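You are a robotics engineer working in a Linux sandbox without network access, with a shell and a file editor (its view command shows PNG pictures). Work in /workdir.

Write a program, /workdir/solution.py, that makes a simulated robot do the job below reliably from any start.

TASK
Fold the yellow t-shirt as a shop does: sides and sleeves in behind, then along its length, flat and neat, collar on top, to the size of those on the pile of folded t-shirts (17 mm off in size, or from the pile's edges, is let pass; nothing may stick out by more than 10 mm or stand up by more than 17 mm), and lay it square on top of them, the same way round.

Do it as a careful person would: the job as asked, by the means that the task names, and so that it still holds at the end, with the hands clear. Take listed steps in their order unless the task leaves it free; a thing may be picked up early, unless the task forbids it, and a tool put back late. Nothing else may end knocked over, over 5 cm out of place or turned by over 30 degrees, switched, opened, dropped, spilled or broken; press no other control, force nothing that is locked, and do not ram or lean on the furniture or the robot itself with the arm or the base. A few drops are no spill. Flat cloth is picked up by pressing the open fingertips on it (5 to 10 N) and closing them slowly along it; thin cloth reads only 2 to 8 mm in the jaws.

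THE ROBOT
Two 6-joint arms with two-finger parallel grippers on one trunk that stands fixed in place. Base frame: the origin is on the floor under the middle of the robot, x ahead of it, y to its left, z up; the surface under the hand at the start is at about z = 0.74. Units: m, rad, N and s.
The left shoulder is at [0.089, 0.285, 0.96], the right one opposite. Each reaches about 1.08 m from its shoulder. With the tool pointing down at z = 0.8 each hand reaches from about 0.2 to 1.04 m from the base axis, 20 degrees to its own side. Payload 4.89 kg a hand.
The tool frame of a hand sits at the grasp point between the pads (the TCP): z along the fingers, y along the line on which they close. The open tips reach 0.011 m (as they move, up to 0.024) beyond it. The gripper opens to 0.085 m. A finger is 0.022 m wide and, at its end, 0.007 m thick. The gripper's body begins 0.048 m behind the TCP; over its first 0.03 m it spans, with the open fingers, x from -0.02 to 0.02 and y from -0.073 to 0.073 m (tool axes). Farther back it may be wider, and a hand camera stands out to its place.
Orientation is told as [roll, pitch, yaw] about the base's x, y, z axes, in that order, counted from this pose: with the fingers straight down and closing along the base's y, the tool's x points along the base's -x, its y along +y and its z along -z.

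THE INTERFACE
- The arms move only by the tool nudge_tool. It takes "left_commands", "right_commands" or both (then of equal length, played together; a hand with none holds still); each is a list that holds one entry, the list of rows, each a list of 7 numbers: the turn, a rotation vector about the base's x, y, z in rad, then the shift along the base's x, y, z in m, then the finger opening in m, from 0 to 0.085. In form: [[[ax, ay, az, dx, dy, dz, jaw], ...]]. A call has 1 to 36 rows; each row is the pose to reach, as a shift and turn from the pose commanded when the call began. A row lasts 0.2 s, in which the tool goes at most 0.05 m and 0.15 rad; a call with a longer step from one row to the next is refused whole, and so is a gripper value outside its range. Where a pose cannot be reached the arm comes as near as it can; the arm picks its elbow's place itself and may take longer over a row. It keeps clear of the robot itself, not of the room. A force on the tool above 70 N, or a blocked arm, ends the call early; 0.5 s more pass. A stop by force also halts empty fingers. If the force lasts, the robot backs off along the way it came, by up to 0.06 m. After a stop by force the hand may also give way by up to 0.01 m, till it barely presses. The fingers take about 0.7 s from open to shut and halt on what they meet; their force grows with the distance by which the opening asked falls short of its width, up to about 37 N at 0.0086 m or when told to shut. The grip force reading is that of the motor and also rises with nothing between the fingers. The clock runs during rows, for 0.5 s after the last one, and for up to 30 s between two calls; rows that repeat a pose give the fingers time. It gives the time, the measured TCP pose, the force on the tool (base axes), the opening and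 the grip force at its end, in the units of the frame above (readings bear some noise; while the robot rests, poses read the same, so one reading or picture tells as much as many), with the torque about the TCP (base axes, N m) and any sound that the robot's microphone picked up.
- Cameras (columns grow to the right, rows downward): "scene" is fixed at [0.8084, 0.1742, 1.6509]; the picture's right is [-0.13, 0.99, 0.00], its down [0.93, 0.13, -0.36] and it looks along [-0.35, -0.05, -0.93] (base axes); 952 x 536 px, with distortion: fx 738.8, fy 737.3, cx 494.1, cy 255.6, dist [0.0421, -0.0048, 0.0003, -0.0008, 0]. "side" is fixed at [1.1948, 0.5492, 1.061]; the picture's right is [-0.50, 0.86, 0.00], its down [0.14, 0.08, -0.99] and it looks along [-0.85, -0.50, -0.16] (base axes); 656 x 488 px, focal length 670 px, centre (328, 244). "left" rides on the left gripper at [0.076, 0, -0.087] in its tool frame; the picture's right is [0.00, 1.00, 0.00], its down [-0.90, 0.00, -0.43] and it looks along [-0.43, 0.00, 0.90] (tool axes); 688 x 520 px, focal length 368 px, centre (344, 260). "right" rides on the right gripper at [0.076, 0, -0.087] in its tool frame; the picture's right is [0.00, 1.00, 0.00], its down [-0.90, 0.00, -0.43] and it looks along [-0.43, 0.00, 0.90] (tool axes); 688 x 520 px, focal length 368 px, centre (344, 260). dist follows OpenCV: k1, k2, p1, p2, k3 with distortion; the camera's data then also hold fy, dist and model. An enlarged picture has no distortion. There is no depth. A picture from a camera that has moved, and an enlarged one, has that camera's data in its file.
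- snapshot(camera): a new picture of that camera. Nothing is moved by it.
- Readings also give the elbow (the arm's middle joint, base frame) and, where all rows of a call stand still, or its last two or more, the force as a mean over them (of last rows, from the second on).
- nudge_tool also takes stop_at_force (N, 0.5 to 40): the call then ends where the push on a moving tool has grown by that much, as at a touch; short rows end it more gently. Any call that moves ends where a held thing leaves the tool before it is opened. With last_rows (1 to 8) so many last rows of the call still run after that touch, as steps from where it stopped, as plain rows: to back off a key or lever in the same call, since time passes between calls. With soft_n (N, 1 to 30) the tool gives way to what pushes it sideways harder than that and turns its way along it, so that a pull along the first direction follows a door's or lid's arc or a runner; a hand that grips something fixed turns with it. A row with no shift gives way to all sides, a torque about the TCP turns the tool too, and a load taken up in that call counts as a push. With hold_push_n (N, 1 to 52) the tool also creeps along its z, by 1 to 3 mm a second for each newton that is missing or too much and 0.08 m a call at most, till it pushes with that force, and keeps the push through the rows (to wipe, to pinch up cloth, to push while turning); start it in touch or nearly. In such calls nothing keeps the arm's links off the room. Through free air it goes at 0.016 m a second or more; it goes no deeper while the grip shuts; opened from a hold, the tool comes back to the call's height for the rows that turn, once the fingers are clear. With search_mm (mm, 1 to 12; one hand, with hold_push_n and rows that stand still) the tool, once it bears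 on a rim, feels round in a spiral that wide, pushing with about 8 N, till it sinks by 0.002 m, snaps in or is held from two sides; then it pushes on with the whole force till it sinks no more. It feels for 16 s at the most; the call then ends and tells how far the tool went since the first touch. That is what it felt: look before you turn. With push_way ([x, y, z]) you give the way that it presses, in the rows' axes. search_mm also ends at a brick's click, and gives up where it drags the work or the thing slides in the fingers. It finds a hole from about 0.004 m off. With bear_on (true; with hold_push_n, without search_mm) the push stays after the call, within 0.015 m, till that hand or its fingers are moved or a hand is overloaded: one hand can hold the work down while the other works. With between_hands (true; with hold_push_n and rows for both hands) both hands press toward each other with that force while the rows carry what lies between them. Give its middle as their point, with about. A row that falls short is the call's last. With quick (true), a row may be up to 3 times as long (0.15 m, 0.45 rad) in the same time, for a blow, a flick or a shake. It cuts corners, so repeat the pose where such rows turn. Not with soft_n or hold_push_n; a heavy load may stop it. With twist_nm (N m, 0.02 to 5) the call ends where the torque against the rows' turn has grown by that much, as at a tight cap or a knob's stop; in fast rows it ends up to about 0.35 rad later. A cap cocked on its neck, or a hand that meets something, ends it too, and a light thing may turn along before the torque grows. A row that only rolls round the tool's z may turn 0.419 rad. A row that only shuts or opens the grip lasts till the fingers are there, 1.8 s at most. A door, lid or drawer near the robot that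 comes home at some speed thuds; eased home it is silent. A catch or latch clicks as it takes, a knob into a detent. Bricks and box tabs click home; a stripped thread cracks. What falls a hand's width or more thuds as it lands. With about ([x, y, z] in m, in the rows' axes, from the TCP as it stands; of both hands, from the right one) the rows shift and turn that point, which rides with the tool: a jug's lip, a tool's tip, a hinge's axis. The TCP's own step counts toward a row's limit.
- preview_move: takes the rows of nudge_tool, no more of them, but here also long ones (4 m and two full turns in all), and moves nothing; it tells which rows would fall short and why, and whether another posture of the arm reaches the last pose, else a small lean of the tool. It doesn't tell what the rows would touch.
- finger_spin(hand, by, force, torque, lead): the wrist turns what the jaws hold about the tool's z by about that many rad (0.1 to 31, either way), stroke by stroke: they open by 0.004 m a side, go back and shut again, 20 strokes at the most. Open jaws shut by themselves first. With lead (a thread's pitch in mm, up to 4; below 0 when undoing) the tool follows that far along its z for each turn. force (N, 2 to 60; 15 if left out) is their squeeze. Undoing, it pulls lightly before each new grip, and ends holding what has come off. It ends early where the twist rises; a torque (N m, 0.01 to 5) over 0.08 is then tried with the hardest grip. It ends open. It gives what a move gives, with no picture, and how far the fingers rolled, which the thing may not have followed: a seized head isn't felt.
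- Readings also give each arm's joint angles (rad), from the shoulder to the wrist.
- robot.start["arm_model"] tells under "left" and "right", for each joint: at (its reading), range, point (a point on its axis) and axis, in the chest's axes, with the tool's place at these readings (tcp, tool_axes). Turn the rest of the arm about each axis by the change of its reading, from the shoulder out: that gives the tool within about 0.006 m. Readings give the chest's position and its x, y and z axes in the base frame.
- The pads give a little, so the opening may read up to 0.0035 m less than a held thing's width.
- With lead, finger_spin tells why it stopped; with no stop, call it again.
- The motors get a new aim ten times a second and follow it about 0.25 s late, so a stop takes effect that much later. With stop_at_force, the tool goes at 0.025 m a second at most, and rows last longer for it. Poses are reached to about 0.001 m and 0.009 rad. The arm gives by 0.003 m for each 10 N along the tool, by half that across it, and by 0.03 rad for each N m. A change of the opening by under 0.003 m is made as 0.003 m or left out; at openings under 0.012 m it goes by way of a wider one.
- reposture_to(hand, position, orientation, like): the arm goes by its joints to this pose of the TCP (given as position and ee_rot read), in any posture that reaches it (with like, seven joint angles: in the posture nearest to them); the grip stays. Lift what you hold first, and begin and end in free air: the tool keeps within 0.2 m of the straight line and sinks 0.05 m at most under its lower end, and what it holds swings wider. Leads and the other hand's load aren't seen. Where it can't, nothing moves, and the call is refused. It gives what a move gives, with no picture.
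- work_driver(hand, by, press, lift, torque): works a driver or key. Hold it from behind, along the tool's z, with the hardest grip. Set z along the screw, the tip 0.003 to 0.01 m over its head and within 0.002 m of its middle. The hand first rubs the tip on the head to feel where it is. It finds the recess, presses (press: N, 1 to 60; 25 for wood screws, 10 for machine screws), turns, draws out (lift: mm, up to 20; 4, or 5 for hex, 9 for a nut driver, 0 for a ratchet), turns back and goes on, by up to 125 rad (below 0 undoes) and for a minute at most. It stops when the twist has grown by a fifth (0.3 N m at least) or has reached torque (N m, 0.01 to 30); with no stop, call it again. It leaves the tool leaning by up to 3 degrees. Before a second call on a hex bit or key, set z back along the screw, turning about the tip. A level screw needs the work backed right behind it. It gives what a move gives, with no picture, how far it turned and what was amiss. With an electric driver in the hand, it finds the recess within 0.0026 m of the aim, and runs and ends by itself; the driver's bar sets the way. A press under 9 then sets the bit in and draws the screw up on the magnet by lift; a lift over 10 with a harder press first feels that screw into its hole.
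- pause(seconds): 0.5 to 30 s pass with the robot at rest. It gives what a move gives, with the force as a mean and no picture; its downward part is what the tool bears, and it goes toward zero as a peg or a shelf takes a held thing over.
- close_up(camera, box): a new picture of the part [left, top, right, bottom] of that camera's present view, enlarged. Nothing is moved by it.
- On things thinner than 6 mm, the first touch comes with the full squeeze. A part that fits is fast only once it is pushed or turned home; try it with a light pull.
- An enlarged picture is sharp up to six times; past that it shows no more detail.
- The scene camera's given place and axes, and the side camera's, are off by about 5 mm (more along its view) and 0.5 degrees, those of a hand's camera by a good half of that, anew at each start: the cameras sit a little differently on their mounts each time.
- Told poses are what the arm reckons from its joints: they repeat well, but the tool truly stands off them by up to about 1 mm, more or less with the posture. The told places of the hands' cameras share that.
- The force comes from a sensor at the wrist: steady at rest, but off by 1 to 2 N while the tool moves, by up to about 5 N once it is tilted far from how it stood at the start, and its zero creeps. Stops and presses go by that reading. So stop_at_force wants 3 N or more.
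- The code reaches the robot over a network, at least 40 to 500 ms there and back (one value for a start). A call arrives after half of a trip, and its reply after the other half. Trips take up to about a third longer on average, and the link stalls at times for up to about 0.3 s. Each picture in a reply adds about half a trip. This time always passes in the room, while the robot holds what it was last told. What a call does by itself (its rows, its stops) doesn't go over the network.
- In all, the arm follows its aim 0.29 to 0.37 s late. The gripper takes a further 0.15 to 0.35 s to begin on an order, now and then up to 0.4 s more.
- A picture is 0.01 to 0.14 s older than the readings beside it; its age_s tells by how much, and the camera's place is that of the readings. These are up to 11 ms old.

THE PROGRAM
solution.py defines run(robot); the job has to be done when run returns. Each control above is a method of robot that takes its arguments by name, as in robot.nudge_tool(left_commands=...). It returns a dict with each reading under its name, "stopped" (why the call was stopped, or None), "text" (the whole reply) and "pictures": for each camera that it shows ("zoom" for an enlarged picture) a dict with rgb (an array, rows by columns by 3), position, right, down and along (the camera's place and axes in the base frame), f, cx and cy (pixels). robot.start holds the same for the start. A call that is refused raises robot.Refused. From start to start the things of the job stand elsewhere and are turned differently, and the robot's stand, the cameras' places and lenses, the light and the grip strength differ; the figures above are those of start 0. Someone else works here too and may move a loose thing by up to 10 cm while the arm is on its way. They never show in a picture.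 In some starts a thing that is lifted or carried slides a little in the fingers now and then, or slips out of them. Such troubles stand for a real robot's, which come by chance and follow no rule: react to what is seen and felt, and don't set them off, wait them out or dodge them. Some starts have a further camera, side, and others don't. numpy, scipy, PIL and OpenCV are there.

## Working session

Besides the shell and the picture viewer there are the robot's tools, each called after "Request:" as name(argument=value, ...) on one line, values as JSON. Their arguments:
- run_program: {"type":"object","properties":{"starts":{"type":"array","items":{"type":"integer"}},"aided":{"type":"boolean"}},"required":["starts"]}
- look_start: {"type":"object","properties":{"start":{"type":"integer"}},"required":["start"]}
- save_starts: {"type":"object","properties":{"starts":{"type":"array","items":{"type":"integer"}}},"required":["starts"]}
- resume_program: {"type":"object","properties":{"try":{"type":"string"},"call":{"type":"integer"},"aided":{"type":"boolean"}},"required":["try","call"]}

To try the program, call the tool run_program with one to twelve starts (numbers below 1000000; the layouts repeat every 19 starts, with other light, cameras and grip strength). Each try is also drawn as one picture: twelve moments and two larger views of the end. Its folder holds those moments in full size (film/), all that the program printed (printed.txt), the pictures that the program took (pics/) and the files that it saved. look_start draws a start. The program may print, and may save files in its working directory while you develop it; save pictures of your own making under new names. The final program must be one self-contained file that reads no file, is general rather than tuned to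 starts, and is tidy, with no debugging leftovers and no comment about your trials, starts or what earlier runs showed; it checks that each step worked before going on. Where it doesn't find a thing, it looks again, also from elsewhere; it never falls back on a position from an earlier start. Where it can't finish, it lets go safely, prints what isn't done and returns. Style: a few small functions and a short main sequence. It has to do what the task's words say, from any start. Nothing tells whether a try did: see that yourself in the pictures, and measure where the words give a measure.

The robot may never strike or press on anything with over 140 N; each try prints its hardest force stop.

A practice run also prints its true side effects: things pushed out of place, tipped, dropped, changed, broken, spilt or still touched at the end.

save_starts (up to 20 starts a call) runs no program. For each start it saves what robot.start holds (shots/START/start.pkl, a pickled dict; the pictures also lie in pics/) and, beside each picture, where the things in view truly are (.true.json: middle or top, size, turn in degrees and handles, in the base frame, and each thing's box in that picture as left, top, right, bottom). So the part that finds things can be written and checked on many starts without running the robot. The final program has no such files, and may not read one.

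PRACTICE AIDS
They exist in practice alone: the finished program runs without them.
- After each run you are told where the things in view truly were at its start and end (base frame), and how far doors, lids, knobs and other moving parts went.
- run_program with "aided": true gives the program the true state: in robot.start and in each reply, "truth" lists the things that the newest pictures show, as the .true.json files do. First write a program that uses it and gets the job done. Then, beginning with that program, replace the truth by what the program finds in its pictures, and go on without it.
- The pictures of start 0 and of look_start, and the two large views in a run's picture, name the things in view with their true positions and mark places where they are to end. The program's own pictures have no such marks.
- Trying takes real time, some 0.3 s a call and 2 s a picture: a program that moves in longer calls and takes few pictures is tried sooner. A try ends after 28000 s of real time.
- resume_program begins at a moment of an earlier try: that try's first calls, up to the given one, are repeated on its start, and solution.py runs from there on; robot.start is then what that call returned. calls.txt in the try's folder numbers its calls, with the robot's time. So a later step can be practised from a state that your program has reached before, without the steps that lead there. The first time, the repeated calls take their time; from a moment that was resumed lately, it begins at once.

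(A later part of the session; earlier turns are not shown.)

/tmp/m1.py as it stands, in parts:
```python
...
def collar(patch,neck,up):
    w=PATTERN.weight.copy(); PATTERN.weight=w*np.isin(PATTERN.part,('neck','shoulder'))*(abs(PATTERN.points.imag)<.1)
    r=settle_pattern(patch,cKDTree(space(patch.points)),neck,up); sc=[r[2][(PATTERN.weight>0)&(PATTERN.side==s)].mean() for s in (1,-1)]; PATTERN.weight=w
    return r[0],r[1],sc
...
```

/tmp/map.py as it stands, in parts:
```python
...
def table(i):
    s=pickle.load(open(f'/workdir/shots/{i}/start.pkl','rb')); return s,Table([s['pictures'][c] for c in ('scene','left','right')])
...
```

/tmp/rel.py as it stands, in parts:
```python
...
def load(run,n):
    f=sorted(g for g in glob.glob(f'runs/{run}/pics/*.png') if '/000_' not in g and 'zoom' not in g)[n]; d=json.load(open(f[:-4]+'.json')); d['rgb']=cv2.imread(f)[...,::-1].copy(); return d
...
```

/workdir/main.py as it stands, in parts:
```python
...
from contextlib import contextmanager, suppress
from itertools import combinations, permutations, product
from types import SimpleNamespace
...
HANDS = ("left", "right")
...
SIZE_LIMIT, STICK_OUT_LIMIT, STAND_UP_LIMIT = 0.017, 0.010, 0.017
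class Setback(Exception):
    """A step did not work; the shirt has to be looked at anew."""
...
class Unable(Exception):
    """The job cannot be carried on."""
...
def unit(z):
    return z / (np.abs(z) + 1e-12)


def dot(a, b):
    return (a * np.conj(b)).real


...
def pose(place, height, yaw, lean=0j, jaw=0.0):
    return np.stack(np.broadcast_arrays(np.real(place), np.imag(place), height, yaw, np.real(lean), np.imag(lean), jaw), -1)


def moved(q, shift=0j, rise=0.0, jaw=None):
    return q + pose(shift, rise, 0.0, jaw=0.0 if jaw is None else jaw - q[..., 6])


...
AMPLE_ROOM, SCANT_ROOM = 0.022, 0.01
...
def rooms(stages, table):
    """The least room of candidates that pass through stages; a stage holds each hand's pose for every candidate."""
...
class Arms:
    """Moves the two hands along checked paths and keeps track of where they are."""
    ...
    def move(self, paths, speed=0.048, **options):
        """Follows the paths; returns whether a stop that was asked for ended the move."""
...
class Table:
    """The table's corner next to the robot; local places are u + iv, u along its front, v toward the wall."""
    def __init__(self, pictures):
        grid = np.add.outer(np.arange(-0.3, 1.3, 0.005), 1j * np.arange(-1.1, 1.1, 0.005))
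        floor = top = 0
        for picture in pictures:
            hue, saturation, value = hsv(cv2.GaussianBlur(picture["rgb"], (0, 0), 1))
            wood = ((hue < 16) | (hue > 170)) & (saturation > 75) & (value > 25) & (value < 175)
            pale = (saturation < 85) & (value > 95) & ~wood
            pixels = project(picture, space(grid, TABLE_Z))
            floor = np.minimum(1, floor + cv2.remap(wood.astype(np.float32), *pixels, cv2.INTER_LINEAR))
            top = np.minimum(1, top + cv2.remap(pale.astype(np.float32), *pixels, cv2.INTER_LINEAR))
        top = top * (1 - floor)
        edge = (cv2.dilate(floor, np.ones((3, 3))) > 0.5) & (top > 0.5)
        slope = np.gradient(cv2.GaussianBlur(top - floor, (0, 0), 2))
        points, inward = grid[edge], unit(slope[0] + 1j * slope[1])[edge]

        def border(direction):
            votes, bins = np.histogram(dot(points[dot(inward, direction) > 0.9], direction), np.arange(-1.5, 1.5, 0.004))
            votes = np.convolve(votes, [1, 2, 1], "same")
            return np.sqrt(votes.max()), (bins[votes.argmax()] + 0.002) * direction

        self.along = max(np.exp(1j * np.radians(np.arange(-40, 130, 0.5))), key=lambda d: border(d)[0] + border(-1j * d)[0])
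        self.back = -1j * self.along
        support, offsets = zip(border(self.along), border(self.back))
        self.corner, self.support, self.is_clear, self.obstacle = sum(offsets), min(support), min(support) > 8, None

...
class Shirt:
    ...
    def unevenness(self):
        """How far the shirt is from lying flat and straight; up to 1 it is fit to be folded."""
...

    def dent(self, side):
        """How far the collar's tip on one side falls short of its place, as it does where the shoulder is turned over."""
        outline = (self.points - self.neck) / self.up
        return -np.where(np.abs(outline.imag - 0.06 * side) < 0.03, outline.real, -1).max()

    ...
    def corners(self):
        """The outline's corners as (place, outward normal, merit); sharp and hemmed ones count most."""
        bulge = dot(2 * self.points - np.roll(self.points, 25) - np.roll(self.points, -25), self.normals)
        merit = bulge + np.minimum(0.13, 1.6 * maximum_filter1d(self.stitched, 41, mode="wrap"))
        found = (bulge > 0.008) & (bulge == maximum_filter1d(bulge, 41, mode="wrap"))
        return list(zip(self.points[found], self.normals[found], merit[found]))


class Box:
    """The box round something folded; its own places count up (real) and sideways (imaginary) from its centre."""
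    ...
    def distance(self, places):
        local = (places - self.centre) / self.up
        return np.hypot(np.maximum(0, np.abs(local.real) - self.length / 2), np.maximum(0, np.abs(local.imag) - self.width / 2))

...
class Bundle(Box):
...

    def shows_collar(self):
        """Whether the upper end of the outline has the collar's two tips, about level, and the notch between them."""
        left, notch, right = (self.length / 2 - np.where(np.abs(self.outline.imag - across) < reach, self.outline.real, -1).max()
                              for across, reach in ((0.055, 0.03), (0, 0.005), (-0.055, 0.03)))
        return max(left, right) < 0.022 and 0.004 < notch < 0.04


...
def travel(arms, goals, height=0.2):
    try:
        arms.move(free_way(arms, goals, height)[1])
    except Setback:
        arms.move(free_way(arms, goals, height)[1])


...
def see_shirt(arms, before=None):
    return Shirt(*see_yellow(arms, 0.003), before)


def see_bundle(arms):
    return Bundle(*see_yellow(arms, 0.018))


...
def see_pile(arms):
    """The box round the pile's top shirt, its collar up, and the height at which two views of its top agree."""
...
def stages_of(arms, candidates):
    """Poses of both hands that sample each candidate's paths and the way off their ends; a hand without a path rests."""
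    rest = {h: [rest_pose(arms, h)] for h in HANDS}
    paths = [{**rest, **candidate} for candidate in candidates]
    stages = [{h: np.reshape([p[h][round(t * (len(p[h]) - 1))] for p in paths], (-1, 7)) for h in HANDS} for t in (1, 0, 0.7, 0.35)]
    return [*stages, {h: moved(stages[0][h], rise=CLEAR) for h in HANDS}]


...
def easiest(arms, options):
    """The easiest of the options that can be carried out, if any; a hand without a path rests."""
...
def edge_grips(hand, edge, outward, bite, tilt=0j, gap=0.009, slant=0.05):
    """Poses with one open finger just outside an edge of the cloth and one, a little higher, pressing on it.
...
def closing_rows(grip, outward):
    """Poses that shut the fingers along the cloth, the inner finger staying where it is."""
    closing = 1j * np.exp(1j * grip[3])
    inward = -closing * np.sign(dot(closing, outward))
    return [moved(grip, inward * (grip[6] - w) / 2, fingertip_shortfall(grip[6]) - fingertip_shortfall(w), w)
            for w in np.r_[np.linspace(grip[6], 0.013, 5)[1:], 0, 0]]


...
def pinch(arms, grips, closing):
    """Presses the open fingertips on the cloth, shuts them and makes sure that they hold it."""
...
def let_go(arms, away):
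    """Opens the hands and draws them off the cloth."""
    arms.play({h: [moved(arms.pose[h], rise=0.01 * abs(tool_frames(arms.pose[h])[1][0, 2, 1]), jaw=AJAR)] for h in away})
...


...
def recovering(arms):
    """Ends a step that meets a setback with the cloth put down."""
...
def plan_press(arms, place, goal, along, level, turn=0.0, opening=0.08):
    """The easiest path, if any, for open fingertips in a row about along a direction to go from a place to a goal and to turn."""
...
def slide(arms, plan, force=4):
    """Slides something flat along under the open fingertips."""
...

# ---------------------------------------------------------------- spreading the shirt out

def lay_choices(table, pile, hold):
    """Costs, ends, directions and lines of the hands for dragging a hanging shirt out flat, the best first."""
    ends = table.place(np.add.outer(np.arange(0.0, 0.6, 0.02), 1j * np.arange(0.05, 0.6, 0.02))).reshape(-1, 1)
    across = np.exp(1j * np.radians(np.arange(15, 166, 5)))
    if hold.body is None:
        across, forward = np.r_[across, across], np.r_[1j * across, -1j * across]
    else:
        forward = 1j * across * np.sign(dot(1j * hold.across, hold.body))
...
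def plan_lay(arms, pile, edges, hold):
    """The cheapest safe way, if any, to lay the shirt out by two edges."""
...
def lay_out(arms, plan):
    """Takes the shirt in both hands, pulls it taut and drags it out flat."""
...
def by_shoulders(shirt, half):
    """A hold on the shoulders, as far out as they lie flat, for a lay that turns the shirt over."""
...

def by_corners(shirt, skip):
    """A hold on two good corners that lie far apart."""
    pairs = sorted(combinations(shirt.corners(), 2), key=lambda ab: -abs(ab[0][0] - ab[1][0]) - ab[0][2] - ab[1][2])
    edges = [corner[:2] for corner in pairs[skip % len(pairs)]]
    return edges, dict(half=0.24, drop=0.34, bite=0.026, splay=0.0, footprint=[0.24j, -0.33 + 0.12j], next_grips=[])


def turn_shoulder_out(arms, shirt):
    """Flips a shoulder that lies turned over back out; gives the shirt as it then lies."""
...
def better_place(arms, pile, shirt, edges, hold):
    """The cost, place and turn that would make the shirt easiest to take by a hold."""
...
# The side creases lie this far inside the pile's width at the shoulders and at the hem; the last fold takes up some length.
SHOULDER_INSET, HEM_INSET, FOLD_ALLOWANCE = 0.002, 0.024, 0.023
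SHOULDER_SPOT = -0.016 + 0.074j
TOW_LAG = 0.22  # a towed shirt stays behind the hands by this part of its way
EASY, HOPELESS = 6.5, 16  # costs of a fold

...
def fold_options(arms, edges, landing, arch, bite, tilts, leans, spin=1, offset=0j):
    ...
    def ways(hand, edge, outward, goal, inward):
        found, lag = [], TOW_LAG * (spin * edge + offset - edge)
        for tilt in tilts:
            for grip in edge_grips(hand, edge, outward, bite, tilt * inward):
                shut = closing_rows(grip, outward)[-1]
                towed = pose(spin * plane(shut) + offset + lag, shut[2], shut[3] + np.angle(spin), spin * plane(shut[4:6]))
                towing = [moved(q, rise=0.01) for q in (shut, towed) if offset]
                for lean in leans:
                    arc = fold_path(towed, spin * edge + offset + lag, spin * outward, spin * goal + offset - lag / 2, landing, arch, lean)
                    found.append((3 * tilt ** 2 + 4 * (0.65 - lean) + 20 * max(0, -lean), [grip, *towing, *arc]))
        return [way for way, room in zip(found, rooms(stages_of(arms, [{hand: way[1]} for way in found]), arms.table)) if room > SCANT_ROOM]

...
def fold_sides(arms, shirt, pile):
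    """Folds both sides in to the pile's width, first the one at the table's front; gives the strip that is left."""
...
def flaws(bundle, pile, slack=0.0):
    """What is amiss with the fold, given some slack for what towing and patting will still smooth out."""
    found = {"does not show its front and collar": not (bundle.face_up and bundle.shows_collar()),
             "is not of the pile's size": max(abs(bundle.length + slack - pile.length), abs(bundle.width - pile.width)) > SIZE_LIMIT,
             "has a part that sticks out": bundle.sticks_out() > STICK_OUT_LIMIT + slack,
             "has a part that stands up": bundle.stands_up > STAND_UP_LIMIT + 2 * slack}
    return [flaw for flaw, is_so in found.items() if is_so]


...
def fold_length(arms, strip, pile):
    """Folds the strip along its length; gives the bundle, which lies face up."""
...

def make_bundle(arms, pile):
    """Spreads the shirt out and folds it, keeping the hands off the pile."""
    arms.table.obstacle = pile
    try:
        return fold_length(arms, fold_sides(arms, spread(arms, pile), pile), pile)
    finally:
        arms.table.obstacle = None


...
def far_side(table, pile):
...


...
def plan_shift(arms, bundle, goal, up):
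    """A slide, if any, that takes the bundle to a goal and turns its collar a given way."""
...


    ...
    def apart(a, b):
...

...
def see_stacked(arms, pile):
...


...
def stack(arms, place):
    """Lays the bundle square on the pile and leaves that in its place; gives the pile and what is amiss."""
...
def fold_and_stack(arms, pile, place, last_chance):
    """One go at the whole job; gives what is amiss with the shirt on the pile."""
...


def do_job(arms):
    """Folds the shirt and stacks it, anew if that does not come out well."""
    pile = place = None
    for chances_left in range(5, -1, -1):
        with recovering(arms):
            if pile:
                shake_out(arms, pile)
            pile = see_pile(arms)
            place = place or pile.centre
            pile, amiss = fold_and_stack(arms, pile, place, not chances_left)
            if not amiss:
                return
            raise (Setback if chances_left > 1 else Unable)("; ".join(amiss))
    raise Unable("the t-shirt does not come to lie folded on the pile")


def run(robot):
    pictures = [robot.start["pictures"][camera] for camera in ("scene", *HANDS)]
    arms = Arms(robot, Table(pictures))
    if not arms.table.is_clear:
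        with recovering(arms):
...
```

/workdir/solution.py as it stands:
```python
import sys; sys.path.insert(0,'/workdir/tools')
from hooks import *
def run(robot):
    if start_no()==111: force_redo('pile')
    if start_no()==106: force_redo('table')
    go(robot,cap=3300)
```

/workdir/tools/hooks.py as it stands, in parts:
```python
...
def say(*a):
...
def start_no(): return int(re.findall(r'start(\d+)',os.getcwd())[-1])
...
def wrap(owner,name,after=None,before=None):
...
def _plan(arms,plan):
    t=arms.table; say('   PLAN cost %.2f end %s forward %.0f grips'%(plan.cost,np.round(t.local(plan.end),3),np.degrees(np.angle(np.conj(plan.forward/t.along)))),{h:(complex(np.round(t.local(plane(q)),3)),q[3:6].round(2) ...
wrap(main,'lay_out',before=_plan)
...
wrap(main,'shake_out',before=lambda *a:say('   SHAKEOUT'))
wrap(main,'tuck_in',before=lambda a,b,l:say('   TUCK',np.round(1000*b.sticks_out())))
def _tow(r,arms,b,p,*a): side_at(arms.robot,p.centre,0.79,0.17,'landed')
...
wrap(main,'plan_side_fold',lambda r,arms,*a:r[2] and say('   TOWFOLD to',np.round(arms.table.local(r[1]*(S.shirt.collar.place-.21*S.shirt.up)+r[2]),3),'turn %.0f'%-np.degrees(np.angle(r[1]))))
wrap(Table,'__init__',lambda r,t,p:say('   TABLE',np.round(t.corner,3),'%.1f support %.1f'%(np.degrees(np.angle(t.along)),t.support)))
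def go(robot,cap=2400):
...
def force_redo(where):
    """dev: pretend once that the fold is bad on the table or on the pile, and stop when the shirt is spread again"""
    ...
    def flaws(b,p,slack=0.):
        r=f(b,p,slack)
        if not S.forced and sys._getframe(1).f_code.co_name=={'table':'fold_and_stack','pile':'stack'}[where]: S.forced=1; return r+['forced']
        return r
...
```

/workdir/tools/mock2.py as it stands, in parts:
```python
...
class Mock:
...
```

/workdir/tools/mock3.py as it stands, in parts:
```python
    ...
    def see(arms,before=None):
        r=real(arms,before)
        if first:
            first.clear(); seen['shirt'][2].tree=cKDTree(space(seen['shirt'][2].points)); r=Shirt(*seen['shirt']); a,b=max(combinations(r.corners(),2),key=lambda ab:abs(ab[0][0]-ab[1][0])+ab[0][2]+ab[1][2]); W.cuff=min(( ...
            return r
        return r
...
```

```bash
cd /workdir; cat > /tmp/ed1.py <<'E'
import re
s=open('/workdir/main.py').read()
def rep(a,b):
    global s
    assert s.count(a)==1,(s.count(a),a[:60]); s=s.replace(a,b)
def repdef(name,new):
    global s
    m=re.search(r'^def %s\(.*?(?=^\n\n\S)'%name,s,re.S|re.M); assert m,name
    s=s[:m.start()]+new.strip('\n')+'\n'+s[m.end():]
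rep("from itertools import combinations, permutations, product","from itertools import combinations, permutations, product")
# tow lag
rep("TOW_LAG = 0.22  # a towed shirt stays behind the hands by this part of its way\n","TOW_LAG = 0.018  # a towed shirt stays this far behind the hands\n")
rep("        found, lag = [], TOW_LAG * (spin * edge + offset - edge)\n","        found, way = [], spin * edge + offset - edge\n        lag = unit(way) * min(TOW_LAG, 0.2 * abs(way))\n")
rep("        return [way for way, room in zip(found, rooms(stages_of(arms, [{hand: way[1]} for way in found]), arms.table)) if room > SCANT_ROOM]",
    "        room = rooms(stages_of(arms, [{hand: path} for _, path in found]), arms.table)\n        return list(compress(found, room > SCANT_ROOM))")
rep("from itertools import combinations, permutations, product","from itertools import combinations, compress, permutations, product")
rep("SHOULDER_INSET, HEM_INSET, FOLD_ALLOWANCE = 0.002,","SHOULDER_INSET, HEM_INSET, FOLD_ALLOWANCE = 0.001,")
# corners
rep('''        """The outline's corners as (place, outward normal, merit); sharp and hemmed ones count most."""
''','''        """The merits of the outline's corners, by their indices; sharp and hemmed ones count most."""
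''')
rep('''        found = (bulge > 0.008) & (bulge == maximum_filter1d(bulge, 41, mode="wrap"))
        return list(zip(self.points[found], self.normals[found], merit[found]))
''','''        return {k: merit[k] for k in np.flatnonzero((bulge > 0.008) & (bulge == maximum_filter1d(bulge, 41, mode="wrap")))}

    def is_hem(self, first, last):
        """Whether the outline between two indices is straight, stitched and as long as the hem."""
        run = np.arange(first, first + (last - first) % len(self.points)) % len(self.points)
        chord = abs(self.points[last] - self.points[first])
        return 0.27 < chord < 0.32 and np.abs(np.diff(self.points[run])).sum() < 1.05 * chord and np.percentile(self.stitched[run], 25) > 0.04
''')
repdef('by_corners','''
def holds_on(shirt, misses):
    """Holds by which to lay the shirt out, the most promising first: its shoulders, its hem, good corners that lie far apart."""
    def edges(pair):
        return [(shirt.points[k], shirt.normals[k]) for k in pair]

    corners = shirt.corners()
    hems = [pair for pair in permutations(corners, 2) if shirt.is_hem(*pair)]
    pairs = sorted(combinations(corners, 2), key=lambda pair: -abs(np.subtract(*shirt.points[list(pair)])) - sum(map(corners.get, pair)))
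    return ([by_shoulders(shirt, (0.175, 0.16, 0.19)[misses % 3])] * int(shirt.shows_collar())
            + [(edges(pair), BY_HEM) for pair in hems] + [(edges(pair), BY_CORNERS) for pair in pairs[:3]])
''')
rep('''    def dent(self, side):''','''    def shows_collar(self):
        return self.match > 145 and self.collar.match > 0.35

    def dent(self, side):''')
rep('''# ---------------------------------------------------------------- spreading the shirt out

''','''# ---------------------------------------------------------------- spreading the shirt out

# A hold tells half the span of the hands, how far the cloth hangs down, and where it comes to lie, seen from between the hands.
BY_CORNERS = dict(half=0.24, drop=0.34, bite=0.026, splay=0.0, footprint=[0.24j, -0.33 + 0.12j], next_grips=[])
BY_HEM = dict(half=0.157, drop=0.41, bite=0.026, splay=0.0, footprint=[0.152j, -0.3 + 0.25j, -0.42 + 0.05j], next_grips=[-0.36 + 0.15j])
FREE_SPOT = 0.28 + 0.28j  # the middle of the table's free part


''')
repdef('spread','''
def lay_or_move(arms, pile, shirt, holds):
    """Lays the shirt out by the first hold within reach; a heap that is awkward to take is slid elsewhere instead."""
    for edges, hold in holds:
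        plan = plan_lay(arms, pile, edges, hold)
        cost = plan.cost if plan else np.inf
        other, goal, turn = better_place(arms, pile, shirt, edges, hold) if cost > 15 and shirt.patch.area < 0.05 else (cost, None, None)
        if other < cost:
            return slide(arms, plan_press(arms, shirt.centre, goal, shirt.up, 0.0, turn))
        if plan:
            return lay_out(arms, plan)
    raise Setback("no hold on the t-shirt is within reach")


def spread(arms, pile):
    """Lays the shirt out again and again till it lies flat on its face."""
    stuck = misses = blind = 0
    for _ in range(12):
        with recovering(arms):
            shirt = turn_shoulder_out(arms, see_shirt(arms))
            blind = 0 if shirt.shows_collar() else blind + 1
            if not shirt.face_up and shirt.unevenness() < 2.5:
                if shirt.unevenness() < 1 + 0.15 * misses:
                    return shirt
                misses += 1
            if blind > 5 or stuck > 3:
                break
            stuck += 1
            lay_or_move(arms, pile, shirt, holds_on(shirt, misses)[stuck // 3:])
            stuck = 0
    raise Setback("the t-shirt does not come to lie flat")


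def drag_out(arms, patch, ways):
    """Lifts the shirt by an outermost point till it hangs loose and drags it out; gives the way that its trailing end points."""
    middle = arms.table.place(FREE_SPOT)
    for outward in ways:
        edge, options = patch.points[dot(patch.points, outward).argmax()], []
        for hand, slant, side in product(HANDS, (0, 0.4, -0.4), (1, -1)):
            forward = 1j * side * np.exp(1j * slant)
            begin, end = middle - 0.23 * forward, middle + 0.23 * forward
            for grip in edge_grips(hand, edge, outward, 0.022):
                path = [grip, moved(grip, rise=0.05, jaw=0), pose((edge + begin) / 2, 0.4, grip[3]), pose(begin, 0.54, grip[3]),
                        pose(end, 0.012, grip[3], -0.4 * forward)]
                options.append((10 * abs(slant), {hand: path}, forward))
        plan = easiest(arms, options)
        if plan:
            ((hand, path),), forward = plan[1].items(), plan[2]
            pinch(arms, {hand: path[0]}, {hand: closing_rows(path[0], outward)})
            arms.move({hand: path[1:]})
            let_go(arms, {hand: 0.035 * forward})
            return -forward
    raise Setback("no end of the t-shirt is within reach")


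def shake_out(arms):
    """Undoes folds and tangles: drags the shirt out by its collar end, then by the end that hung lowest."""
    trailing, drags = None, 0
    for attempt in range(6):
        with recovering(arms):
            shirt = see_bundle(arms)
            if drags > 1 and np.ptp(dot(shirt.patch.points, trailing)) > 0.44:
                return
            turns = np.array([0.3, -0.3, 0.9, -0.9, np.pi]) if trailing is None else np.array([0, 0.6, -0.6, np.pi])
            trailing = drag_out(arms, shirt.patch, (trailing or shirt.up) * np.exp(1j * np.roll(turns, drags - attempt)))
            drags += 1
''')
# job section
m=re.search(r'^def shake_out\(arms, pile\):.*?(?=^def fold_and_stack)',s,re.S|re.M)
s=s[:m.start()]+'''def slide_clear(arms, pile):
    """Slides a shirt that is folded up off the pile and to the free part of the table."""
    side, goal = far_side(arms.table, pile), arms.table.place(FREE_SPOT)
    for _ in range(5):
        with recovering(arms):
            bundle = see_bundle(arms)
            if bundle.length > 0.32 or abs(bundle.centre - goal) < 0.07:
                return
            if pile.distance(bundle.centre) > 0.02:
                slide(arms, plan_shift(arms, bundle, goal, bundle.up))
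            else:
                bundle = see_stacked(arms, pile)
                spots = bundle.centre + side * np.array([0.06, 0.03, 0.0, -0.03])
                plans = (plan_press(arms, spot, pile.centre - 0.09 * side, pile.up, pile.height + 0.006) for spot in spots)
                slide(arms, next(filter(None, plans), None))


'''+s[m.end():]
repdef('make_bundle','''
def make_bundle(arms, pile, anew):
    """Spreads the shirt out and folds it, keeping the hands off the pile."""
    arms.table.obstacle = pile
    try:
        if anew:
            shake_out(arms)
        return fold_length(arms, fold_sides(arms, spread(arms, pile), pile), pile)
    finally:
        arms.table.obstacle = None
''')
m=re.search(r'^def fold_and_stack.*?(?=^def do_job)',s,re.S|re.M); s=s[:m.start()]+s[m.end():]
repdef('do_job','''
def do_job(arms):
    """Folds the shirt and stacks it, anew if that does not come out well."""
    pile = place = None
    for chances_left in range(4, -1, -1):
        with recovering(arms):
            anew = pile is not None
            if anew:
                slide_clear(arms, pile)
            pile = see_pile(arms)
            place = place or pile.centre
            amiss = flaws(make_bundle(arms, pile, anew), pile, 0.006)
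            if amiss and chances_left:
                raise Setback("the fold " + " and ".join(amiss))
            pile, amiss = stack(arms, place)
            if not amiss:
                return
            raise (Setback if chances_left > 1 else Unable)("; ".join(amiss))
    raise Unable("the t-shirt does not come to lie folded on the pile")
''')
rep("self.corner, self.support, self.is_clear, self.obstacle = sum(offsets), min(support), min(support) > 8, None","self.corner, self.is_clear, self.obstacle = sum(offsets), min(support) > 8, None")
rep('''"is not of the pile's size": max(abs(bundle.length + slack - pile.length), abs(bundle.width - pile.width)) > SIZE_LIMIT,''',
    '''"is not of the pile's size": max(abs(bundle.length + slack - pile.length), abs(bundle.width - pile.width)) > SIZE_LIMIT,''')
open('/workdir/main.py','w').write(s)
h=open('/workdir/tools/hooks.py').read()
h=h.replace("'%.1f support %.1f'%(np.degrees(np.angle(t.along)),t.support)","'%.1f clear %s'%(np.degrees(np.angle(t.along)),t.is_clear)")
h=h.replace("{'table':'fold_and_stack','pile':'stack'}","{'table':'do_job','pile':'stack'}")
h=h.replace("wrap(main,'tuck_in'","wrap(main,'drag_out',lambda r,*a:say('   DRAGGED trailing %.0f'%np.degrees(np.angle(r))))\nwrap(main,'tuck_in'")
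h=h.replace("t=arms.table; say('   PLAN cost %.2f end","t=arms.table; say('   PLAN half',plan.half,'cost %.2f end")
open('/workdir/tools/hooks.py','w').write(h)
m=open('/workdir/tools/mock3.py').read()
m=m.replace("a,b=max(combinations(r.corners(),2),","a,b=max(combinations([(r.points[k],0,v) for k,v in r.corners().items()],2),")
open('/workdir/tools/mock3.py','w').write(m)
E
python3 /tmp/ed1.py && python3 -m pyflakes main.py; cat > /tmp/feasD.py <<'E'
import sys,pickle,time; sys.path[:0]=['/workdir/tools','/workdir']
import numpy as np, main
from main import *
from mock2 import Mock
for st in map(int,sys.argv[1:]):
    s=pickle.load(open(f'/workdir/shots/{st}/start.pkl','rb')); T=Table([s['pictures'][c] for c in ('scene','left','right')])
    m=Mock(st,[]); arms=Arms(m,T); P=pickle.load(open(f'/workdir/runs/025_start{st}/seen.pkl','rb'))['pile']
    pile=Box(P,P.axis); pile.height=.041; T.obstacle=pile; arms.can_follow=lambda p:True
    travel(arms,{})
    mid=T.place(FREE_SPOT); out=[]
    for e,o in [(mid+.11*np.exp(1j*a),np.exp(1j*a)) for a in np.arange(0,6.2,1.05)]+[(mid+.25j,1j),(mid-.25j,-1j)]:
        patch=SimpleNamespace(points=np.array([e])); travel(arms,{})
        try: out.append('%.0f'%np.degrees(np.angle(drag_out(arms,patch,[o]))))
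        except Setback as x: out.append(str(x)[:12])
    travel(arms,{})
    c=[plan_lay(arms,pile,[(mid+.25*d,d),(mid-.25*d,-d)],BY_CORNERS) for d in 1j*np.exp(1j*np.array([0,.4,-.4]))]
    h=[plan_lay(arms,pile,[(mid+.2*d*(1+.75j*k),d*np.exp(.78j*k)) for k in (1,-1)],BY_HEM) for d in np.exp(1j*np.arange(0,6.2,.785))]
    side=far_side(T,pile) if 1 else 0
    T.obstacle=None
    sl=[bool(plan_press(arms,pile.centre+k*side,pile.centre-.09*side,pile.up,.047)) for k in (.06,.03,0,-.03)]
    print(st,out,'lay',[p and round(p.cost,1) for p in c],'hem',[p and round(p.cost) for p in h],sl,flush=True)
E
(python3 /tmp/feasD.py 2 5 7 9 12 & python3 /tmp/feasD.py 3 4 6 8 18; wait) 2>&1 | cut -c1-260
```

```text
Traceback (most recent call last):
  File "/tmp/feasD.py", line 8, in <module>
    pile=Box(P,P.axis); pile.height=.041; T.obstacle=pile; arms.can_follow=lambda p:True
               ^^^^^^
AttributeError: 'Box' object has no attribute 'axis'
Traceback (most recent call last):
  File "/tmp/feasD.py", line 8, in <module>
    pile=Box(P,P.axis); pile.height=.041; T.obstacle=pile; arms.can_follow=lambda p:True
               ^^^^^^
AttributeError: 'Box' object has no attribute 'axis'
python3.13: No module named pyflakes
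```

```bash
cd /workdir; sed -i 's/pile=Box(P,P.axis); pile.height=.041;/pile=P; pile.height=.041; pile.patch=SimpleNamespace(points=P.points);/' /tmp/feasD.py; (python3 /tmp/feasD.py 2 5 7 9 12 & python3 /tmp/feasD.py 3 4 6 8 18; wait) 2>&1 | cut -c1-260
```

```text
2 ['-90', '90', '90', '-90', '90', '90', '90', '90'] lay [np.float64(0.3), np.float64(0.2), None] hem [1, 1, None, 1, 1, 1, 1, 3] [True, True, True, True]
3 ['-90', '90', '90', '-90', '90', '90', '-90', '90'] lay [np.float64(0.0), np.float64(0.0), np.float64(0.0)] hem [0, 1, 1, 0, 0, 0, 1, 8] [True, True, True, True]
5 ['90', '90', '-90', '90', '90', '-90', '-90', '-90'] lay [np.float64(0.3), np.float64(0.3), np.float64(0.3)] hem [3, None, 3, None, None, None, None, None] [True, True, True, True]
4 ['-90', '90', '90', '-90', '90', '90', '90', '90'] lay [np.float64(0.2), np.float64(0.1), None] hem [None, 2, None, 3, 2, 2, 2, 9] [True, True, True, True]
7 ['-90', '-90', '-90', '-90', '-90', '-90', '-90', '-90'] lay [np.float64(0.1), np.float64(0.1), np.float64(0.2)] hem [0, 2, 1, None, 2, None, None, None] [True, True, True, True]
6 ['-90', '-90', '-90', '-90', '-90', '-90', '-90', '-90'] lay [np.float64(0.0), np.float64(0.0), np.float64(0.2)] hem [0, 0, 1, 0, 2, 2, 2, 1] [True, True, True, True]
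9 ['90', '90', '-90', '90', '90', '-90', '-90', '-90'] lay [np.float64(0.8), np.float64(0.8), np.float64(0.8)] hem [22, 10, 11, None, None, None, None, None] [True, True, True, True]
8 ['90', '90', '-90', '90', '90', '-90', '-90', '-90'] lay [np.float64(0.7), np.float64(0.7), np.float64(1.0)] hem [None, 11, 12, 13, 11, None, None, None] [True, True, True, True]
12 ['-90', '90', '90', '-90', '90', '90', '90', '90'] lay [np.float64(0.1), np.float64(0.0), np.float64(0.2)] hem [1, 1, 2, 1, 0, 0, 1, 17] [True, True, True, True]
18 ['90', '90', '-90', '90', '90', '-90', '-90', '-90'] lay [np.float64(0.7), np.float64(0.7), np.float64(1.0)] hem [None, None, 14, 19, 19, None, None, None] [True, True, True, True]
```

```bash
cd /workdir; cat > /tmp/edlib.py <<'E'
import re
class F:
    def __init__(s,p='/workdir/main.py'): s.p=p; s.s=open(p).read()
    def rep(s,a,b):
        assert s.s.count(a)==1,(s.s.count(a),a[:60]); s.s=s.s.replace(a,b)
    def repdef(s,name,new):
        m=re.search(r'^def %s\(.*?(?=^\n\n\S|\Z)'%name,s.s,re.S|re.M); assert m,name
        s.s=s.s[:m.start()]+(new.strip('\n')+'\n'+s.s[m.end():] if new else s.s[m.end()+2:])
    def save(s): open(s.p,'w').write(s.s)
E
cat > /tmp/ed2.py <<'E'
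import sys; sys.path.insert(0,'/tmp')
from edlib import F
f=F()
f.repdef('make_bundle','''
def make_bundle(arms, pile):
    """Spreads the shirt out and folds it."""
    with keeping_off(arms, pile):
        return fold_length(arms, fold_sides(arms, spread(arms, pile), pile), pile)
''')
f.rep('''def resting(hand,''','''@contextmanager
def keeping_off(arms, pile):
    """Plans the moves of a step round the pile."""
    arms.table.obstacle = pile
    try:
        yield
    finally:
        arms.table.obstacle = None


def resting(hand,''')
f.rep('''            anew = pile is not None
            if anew:
                slide_clear(arms, pile)
''','''            if pile:
                slide_clear(arms, pile)
                with keeping_off(arms, pile):
                    shake_out(arms)
''')
f.rep("make_bundle(arms, pile, anew), pile, 0.006","make_bundle(arms, pile), pile, 0.006")
f.save()
E
python3 /tmp/ed2.py; cat > solution.py <<'E'
import sys; sys.path.insert(0,'/workdir/tools')
from hooks import *
def run(robot):
    if start_no() in (142,144): force_redo('pile')
    if start_no() in (141,135): force_redo('table')
    go(robot,cap=3300)
E
cat > /tmp/names.py <<'E'
import ast,builtins,sys
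src=open(sys.argv[1]).read(); t=ast.parse(src)
defined=set(dir(builtins)); used={}
for n in ast.walk(t):
    if isinstance(n,(ast.FunctionDef,ast.ClassDef)): defined.add(n.name)
    elif isinstance(n,ast.Name): (defined.add(n.id) if not isinstance(n.ctx,ast.Load) else used.setdefault(n.id,n.lineno))
    elif isinstance(n,ast.arg): defined.add(n.arg)
    elif isinstance(n,ast.alias): defined.add((n.asname or n.name))
    elif isinstance(n,ast.ExceptHandler) and n.name: defined.add(n.name)
attrs={n.attr for n in ast.walk(t) if isinstance(n,ast.Attribute)}
print('undefined',{k:v for k,v in used.items() if k not in defined})
print('unused',[d for d in defined-set(dir(builtins)) if d not in used and d not in attrs])
E
python3 /tmp/names.py main.py; (python3 tools/mock3.py 135 > /tmp/m1.txt 2>&1 & python3 tools/mock3.py 9 >/tmp/m2.txt 2>&1; wait); cut -c1-140 /tmp/m1.txt | tail -32; tail -5 /tmp/m2.txt | cut -c1-140
```

```text
undefined {}
unused ['_']
  1    BOX lined 0.235 x 0.175 out 7 extent [-0.118 -0.093  0.094] top 0.813 local (0.28+0.282j)
  1    SHAKEOUT
  1    BOX lined 0.235 x 0.175 out 7 extent [-0.118 -0.093  0.094] top 0.813 local (0.28+0.282j)
  1    PINCH {'right': ((0.39+0.234j), 'lean 0.05')}
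  1    DRAGGED trailing 90
  1    BOX lined 0.235 x 0.175 out 7 extent [-0.118 -0.093  0.094] top 0.813 local (0.28+0.282j)
  1    PINCH {'right': ((0.368+0.195j), 'lean 0.05')}
  1    DRAGGED trailing 90
  1    BOX lined 0.235 x 0.175 out 7 extent [-0.118 -0.093  0.094] top 0.813 local (0.28+0.282j)
  1    PINCH {'right': ((0.368+0.195j), 'lean 0.05')}
  1    DRAGGED trailing 90
  1    BOX lined 0.235 x 0.175 out 7 extent [-0.118 -0.093  0.094] top 0.813 local (0.28+0.282j)
  1    PINCH {'right': ((0.368+0.195j), 'lean 0.05')}
  1    DRAGGED trailing 90
  1    BOX lined 0.235 x 0.175 out 7 extent [-0.118 -0.093  0.094] top 0.813 local (0.28+0.282j)
  1    PINCH {'right': ((0.368+0.195j), 'lean 0.05')}
  1    DRAGGED trailing 90
  1    BOX lined 0.235 x 0.175 out 7 extent [-0.118 -0.093  0.094] top 0.813 local (0.28+0.282j)
  1    PINCH {'right': ((0.368+0.195j), 'lean 0.05')}
  1    DRAGGED trailing 90
  1    PILE (0.835+0.323j) local (0.637+0.156j) yaw -119.4 size 0.229 0.188 h 0.034
  1    SHIRT area 0.042 up True score 122 uneven 13.77 collar 0.96 at (0.278+0.283j) dir -0
  1    PLAN half 0.24 cost 0.21 end (0.4+0.31j) forward 15 grips {'left': ((0.372+0.194j), [0.21, 0.0, -0.05]), 'right': ((0.167+0.36j), [-0
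  1    PINCH {'left': ((0.372+0.194j), 'lean 0.05'), 'right': ((0.167+0.36j), 'lean 0.05')}
  1    SHIRT area 0.111 up False score 330 uneven 6.00 collar 1.00 at (0.329+0.284j) dir 158
  1    PLAN half 0.18 cost 5.04 end (0.38+0.27j) forward 15 grips {'left': ((0.138+0.178j), [-0.93, 0.04, 0.03]), 'right': ((0.267+0.493j), 
  1    PINCH {'left': ((0.138+0.178j), 'lean 0.05'), 'right': ((0.267+0.493j), 'lean 0.05')}
  1    SHIRT area 0.140 up True score 402 uneven 0.49 collar 0.96 at (0.26+0.238j) dir 15
  1    PLAN half 0.18 cost 6.01 end (0.1+0.29j) forward -180 grips {'left': ((0.436+0.109j), [-0.52, -0.02, -0.04]), 'right': ((0.348+0.438j
  1    PINCH {'left': ((0.436+0.109j), 'lean 0.05'), 'right': ((0.348+0.438j), 'lean 0.05')}
  1    SHIRT area 0.140 up False score 404 uneven 0.44 collar 0.96 at (0.224+0.291j) dir -180
  1    SPREAD AGAIN
  1    SHOVEL [0.38+0.29j 0.58+0.23j]
  1    RELIEF peak -41 at (105-48j) med -41 true 32
  1    BOX onpile 0.241 x 0.180 out 7 extent [-0.121 -0.096  0.095] top 0.813 local (0.706+0.201j)
  1    RESULT off (3.1+7j) turn -0.2 misfit 12 square True up 0 []
  1    STACKED []
```

Request:
run_program(starts=[142,144,141,135], aided=true)

```text
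start 142: the program ran to its end; ended at 593 s after 348 calls; force stops 1, the hardest at 70 N; side effects: none; picture: runs/053_start142/film.png
truly, at the start (base frame, m): yellow t-shirt middle [0.603, -0.528, 0.766], its own corners (two of the hem, then the upper outer ends) [[0.591, -0.543, 0.741], [0.657, -0.53, 0.741], [0.698, -0.522, 0.745], [0.512, -0.566, 0.741]], the middle of its top edge [0.712, -0.567, 0.741], 24% lying open
truly, at the end (base frame, m): yellow t-shirt middle [0.519, -0.504, 0.778], its own corners (two of the hem, then the upper outer ends) [[0.572, -0.688, 0.744], [0.554, -0.668, 0.742], [0.49, -0.551, 0.824], [0.559, -0.411, 0.741]], the middle of its top edge [0.47, -0.335, 0.758], 40% lying open; folded blue t-shirt middle [0.465, -0.477, 0.771], turned -170.0 degrees; folded green t-shirt middle [0.478, -0.49, 0.75], turned -171.0 degrees

start 144: the program ran to its end; ended at 948 s after 549 calls; force stops 0; side effects: boat tee is still touched; picture: runs/053_start144/film.png
truly, at the start (base frame, m): yellow t-shirt middle [0.743, -0.036, 0.766], its own corners (two of the hem, then the upper outer ends) [[0.752, -0.053, 0.741], [0.766, 0.013, 0.741], [0.774, 0.054, 0.745], [0.742, -0.135, 0.741]], the middle of its top edge [0.821, 0.049, 0.741], 24% lying open; folded blue t-shirt middle [0.923, 0.245, 0.771], turned -149.0 degrees; folded green t-shirt middle [0.93, 0.238, 0.75], turned -152.0 degrees
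truly, at the end (base frame, m): yellow t-shirt middle [0.747, -0.09, 0.747], its own corners (two of the hem, then the upper outer ends) [[0.648, -0.139, 0.771], [0.636, 0.155, 0.752], [0.547, -0.127, 0.746], [0.975, -0.155, 0.767]], the middle of its top edge [0.768, -0.247, 0.742], 58% lying open; folded green t-shirt middle [0.821, 0.192, 0.75], turned -157.0 degrees; folded blue t-shirt middle [0.813, 0.201, 0.771], turned -156.0 degrees

start 141: the program ran to its end; ended at 430 s after 188 calls; force stops 0; side effects: none; picture: runs/053_start141/film.png
truly, at the start (base frame, m): yellow t-shirt middle [0.655, -0.515, 0.766], its own corners (two of the hem, then the upper outer ends) [[0.657, -0.534, 0.741], [0.695, -0.479, 0.741], [0.719, -0.444, 0.745], [0.616, -0.606, 0.741]], the middle of its top edge [0.76, -0.467, 0.741], 24% lying open
truly, at the end (base frame, m): yellow t-shirt middle [0.564, -0.505, 0.745], its own corners (two of the hem, then the upper outer ends) [[0.327, -0.624, 0.753], [0.378, -0.33, 0.742], [0.693, -0.287, 0.751], [0.605, -0.746, 0.755]], the middle of its top edge [0.732, -0.539, 0.742], 89% lying open

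start 135: the program ran to its end; ended at 439 s after 215 calls; force stops 0; side effects: none; picture: runs/053_start135/film.png
truly, at the start (base frame, m): yellow t-shirt middle [0.706, 0.119, 0.766], its own corners (two of the hem, then the upper outer ends) [[0.712, 0.101, 0.741], [0.737, 0.163, 0.741], [0.753, 0.202, 0.745], [0.687, 0.022, 0.741]], the middle of its top edge [0.798, 0.189, 0.741], 24% lying open; folded blue t-shirt middle [0.839, 0.322, 0.771], turned -120.0 degrees; folded green t-shirt middle [0.855, 0.324, 0.75], turned -123.0 degrees
truly, at the end (base frame, m): yellow t-shirt middle [0.636, -0.049, 0.744], its own corners (two of the hem, then the upper outer ends) [[0.724, 0.21, 0.742], [0.895, -0.058, 0.749], [0.694, -0.305, 0.747], [0.416, 0.081, 0.751]], the middle of its top edge [0.478, -0.161, 0.742], 95% lying open
```

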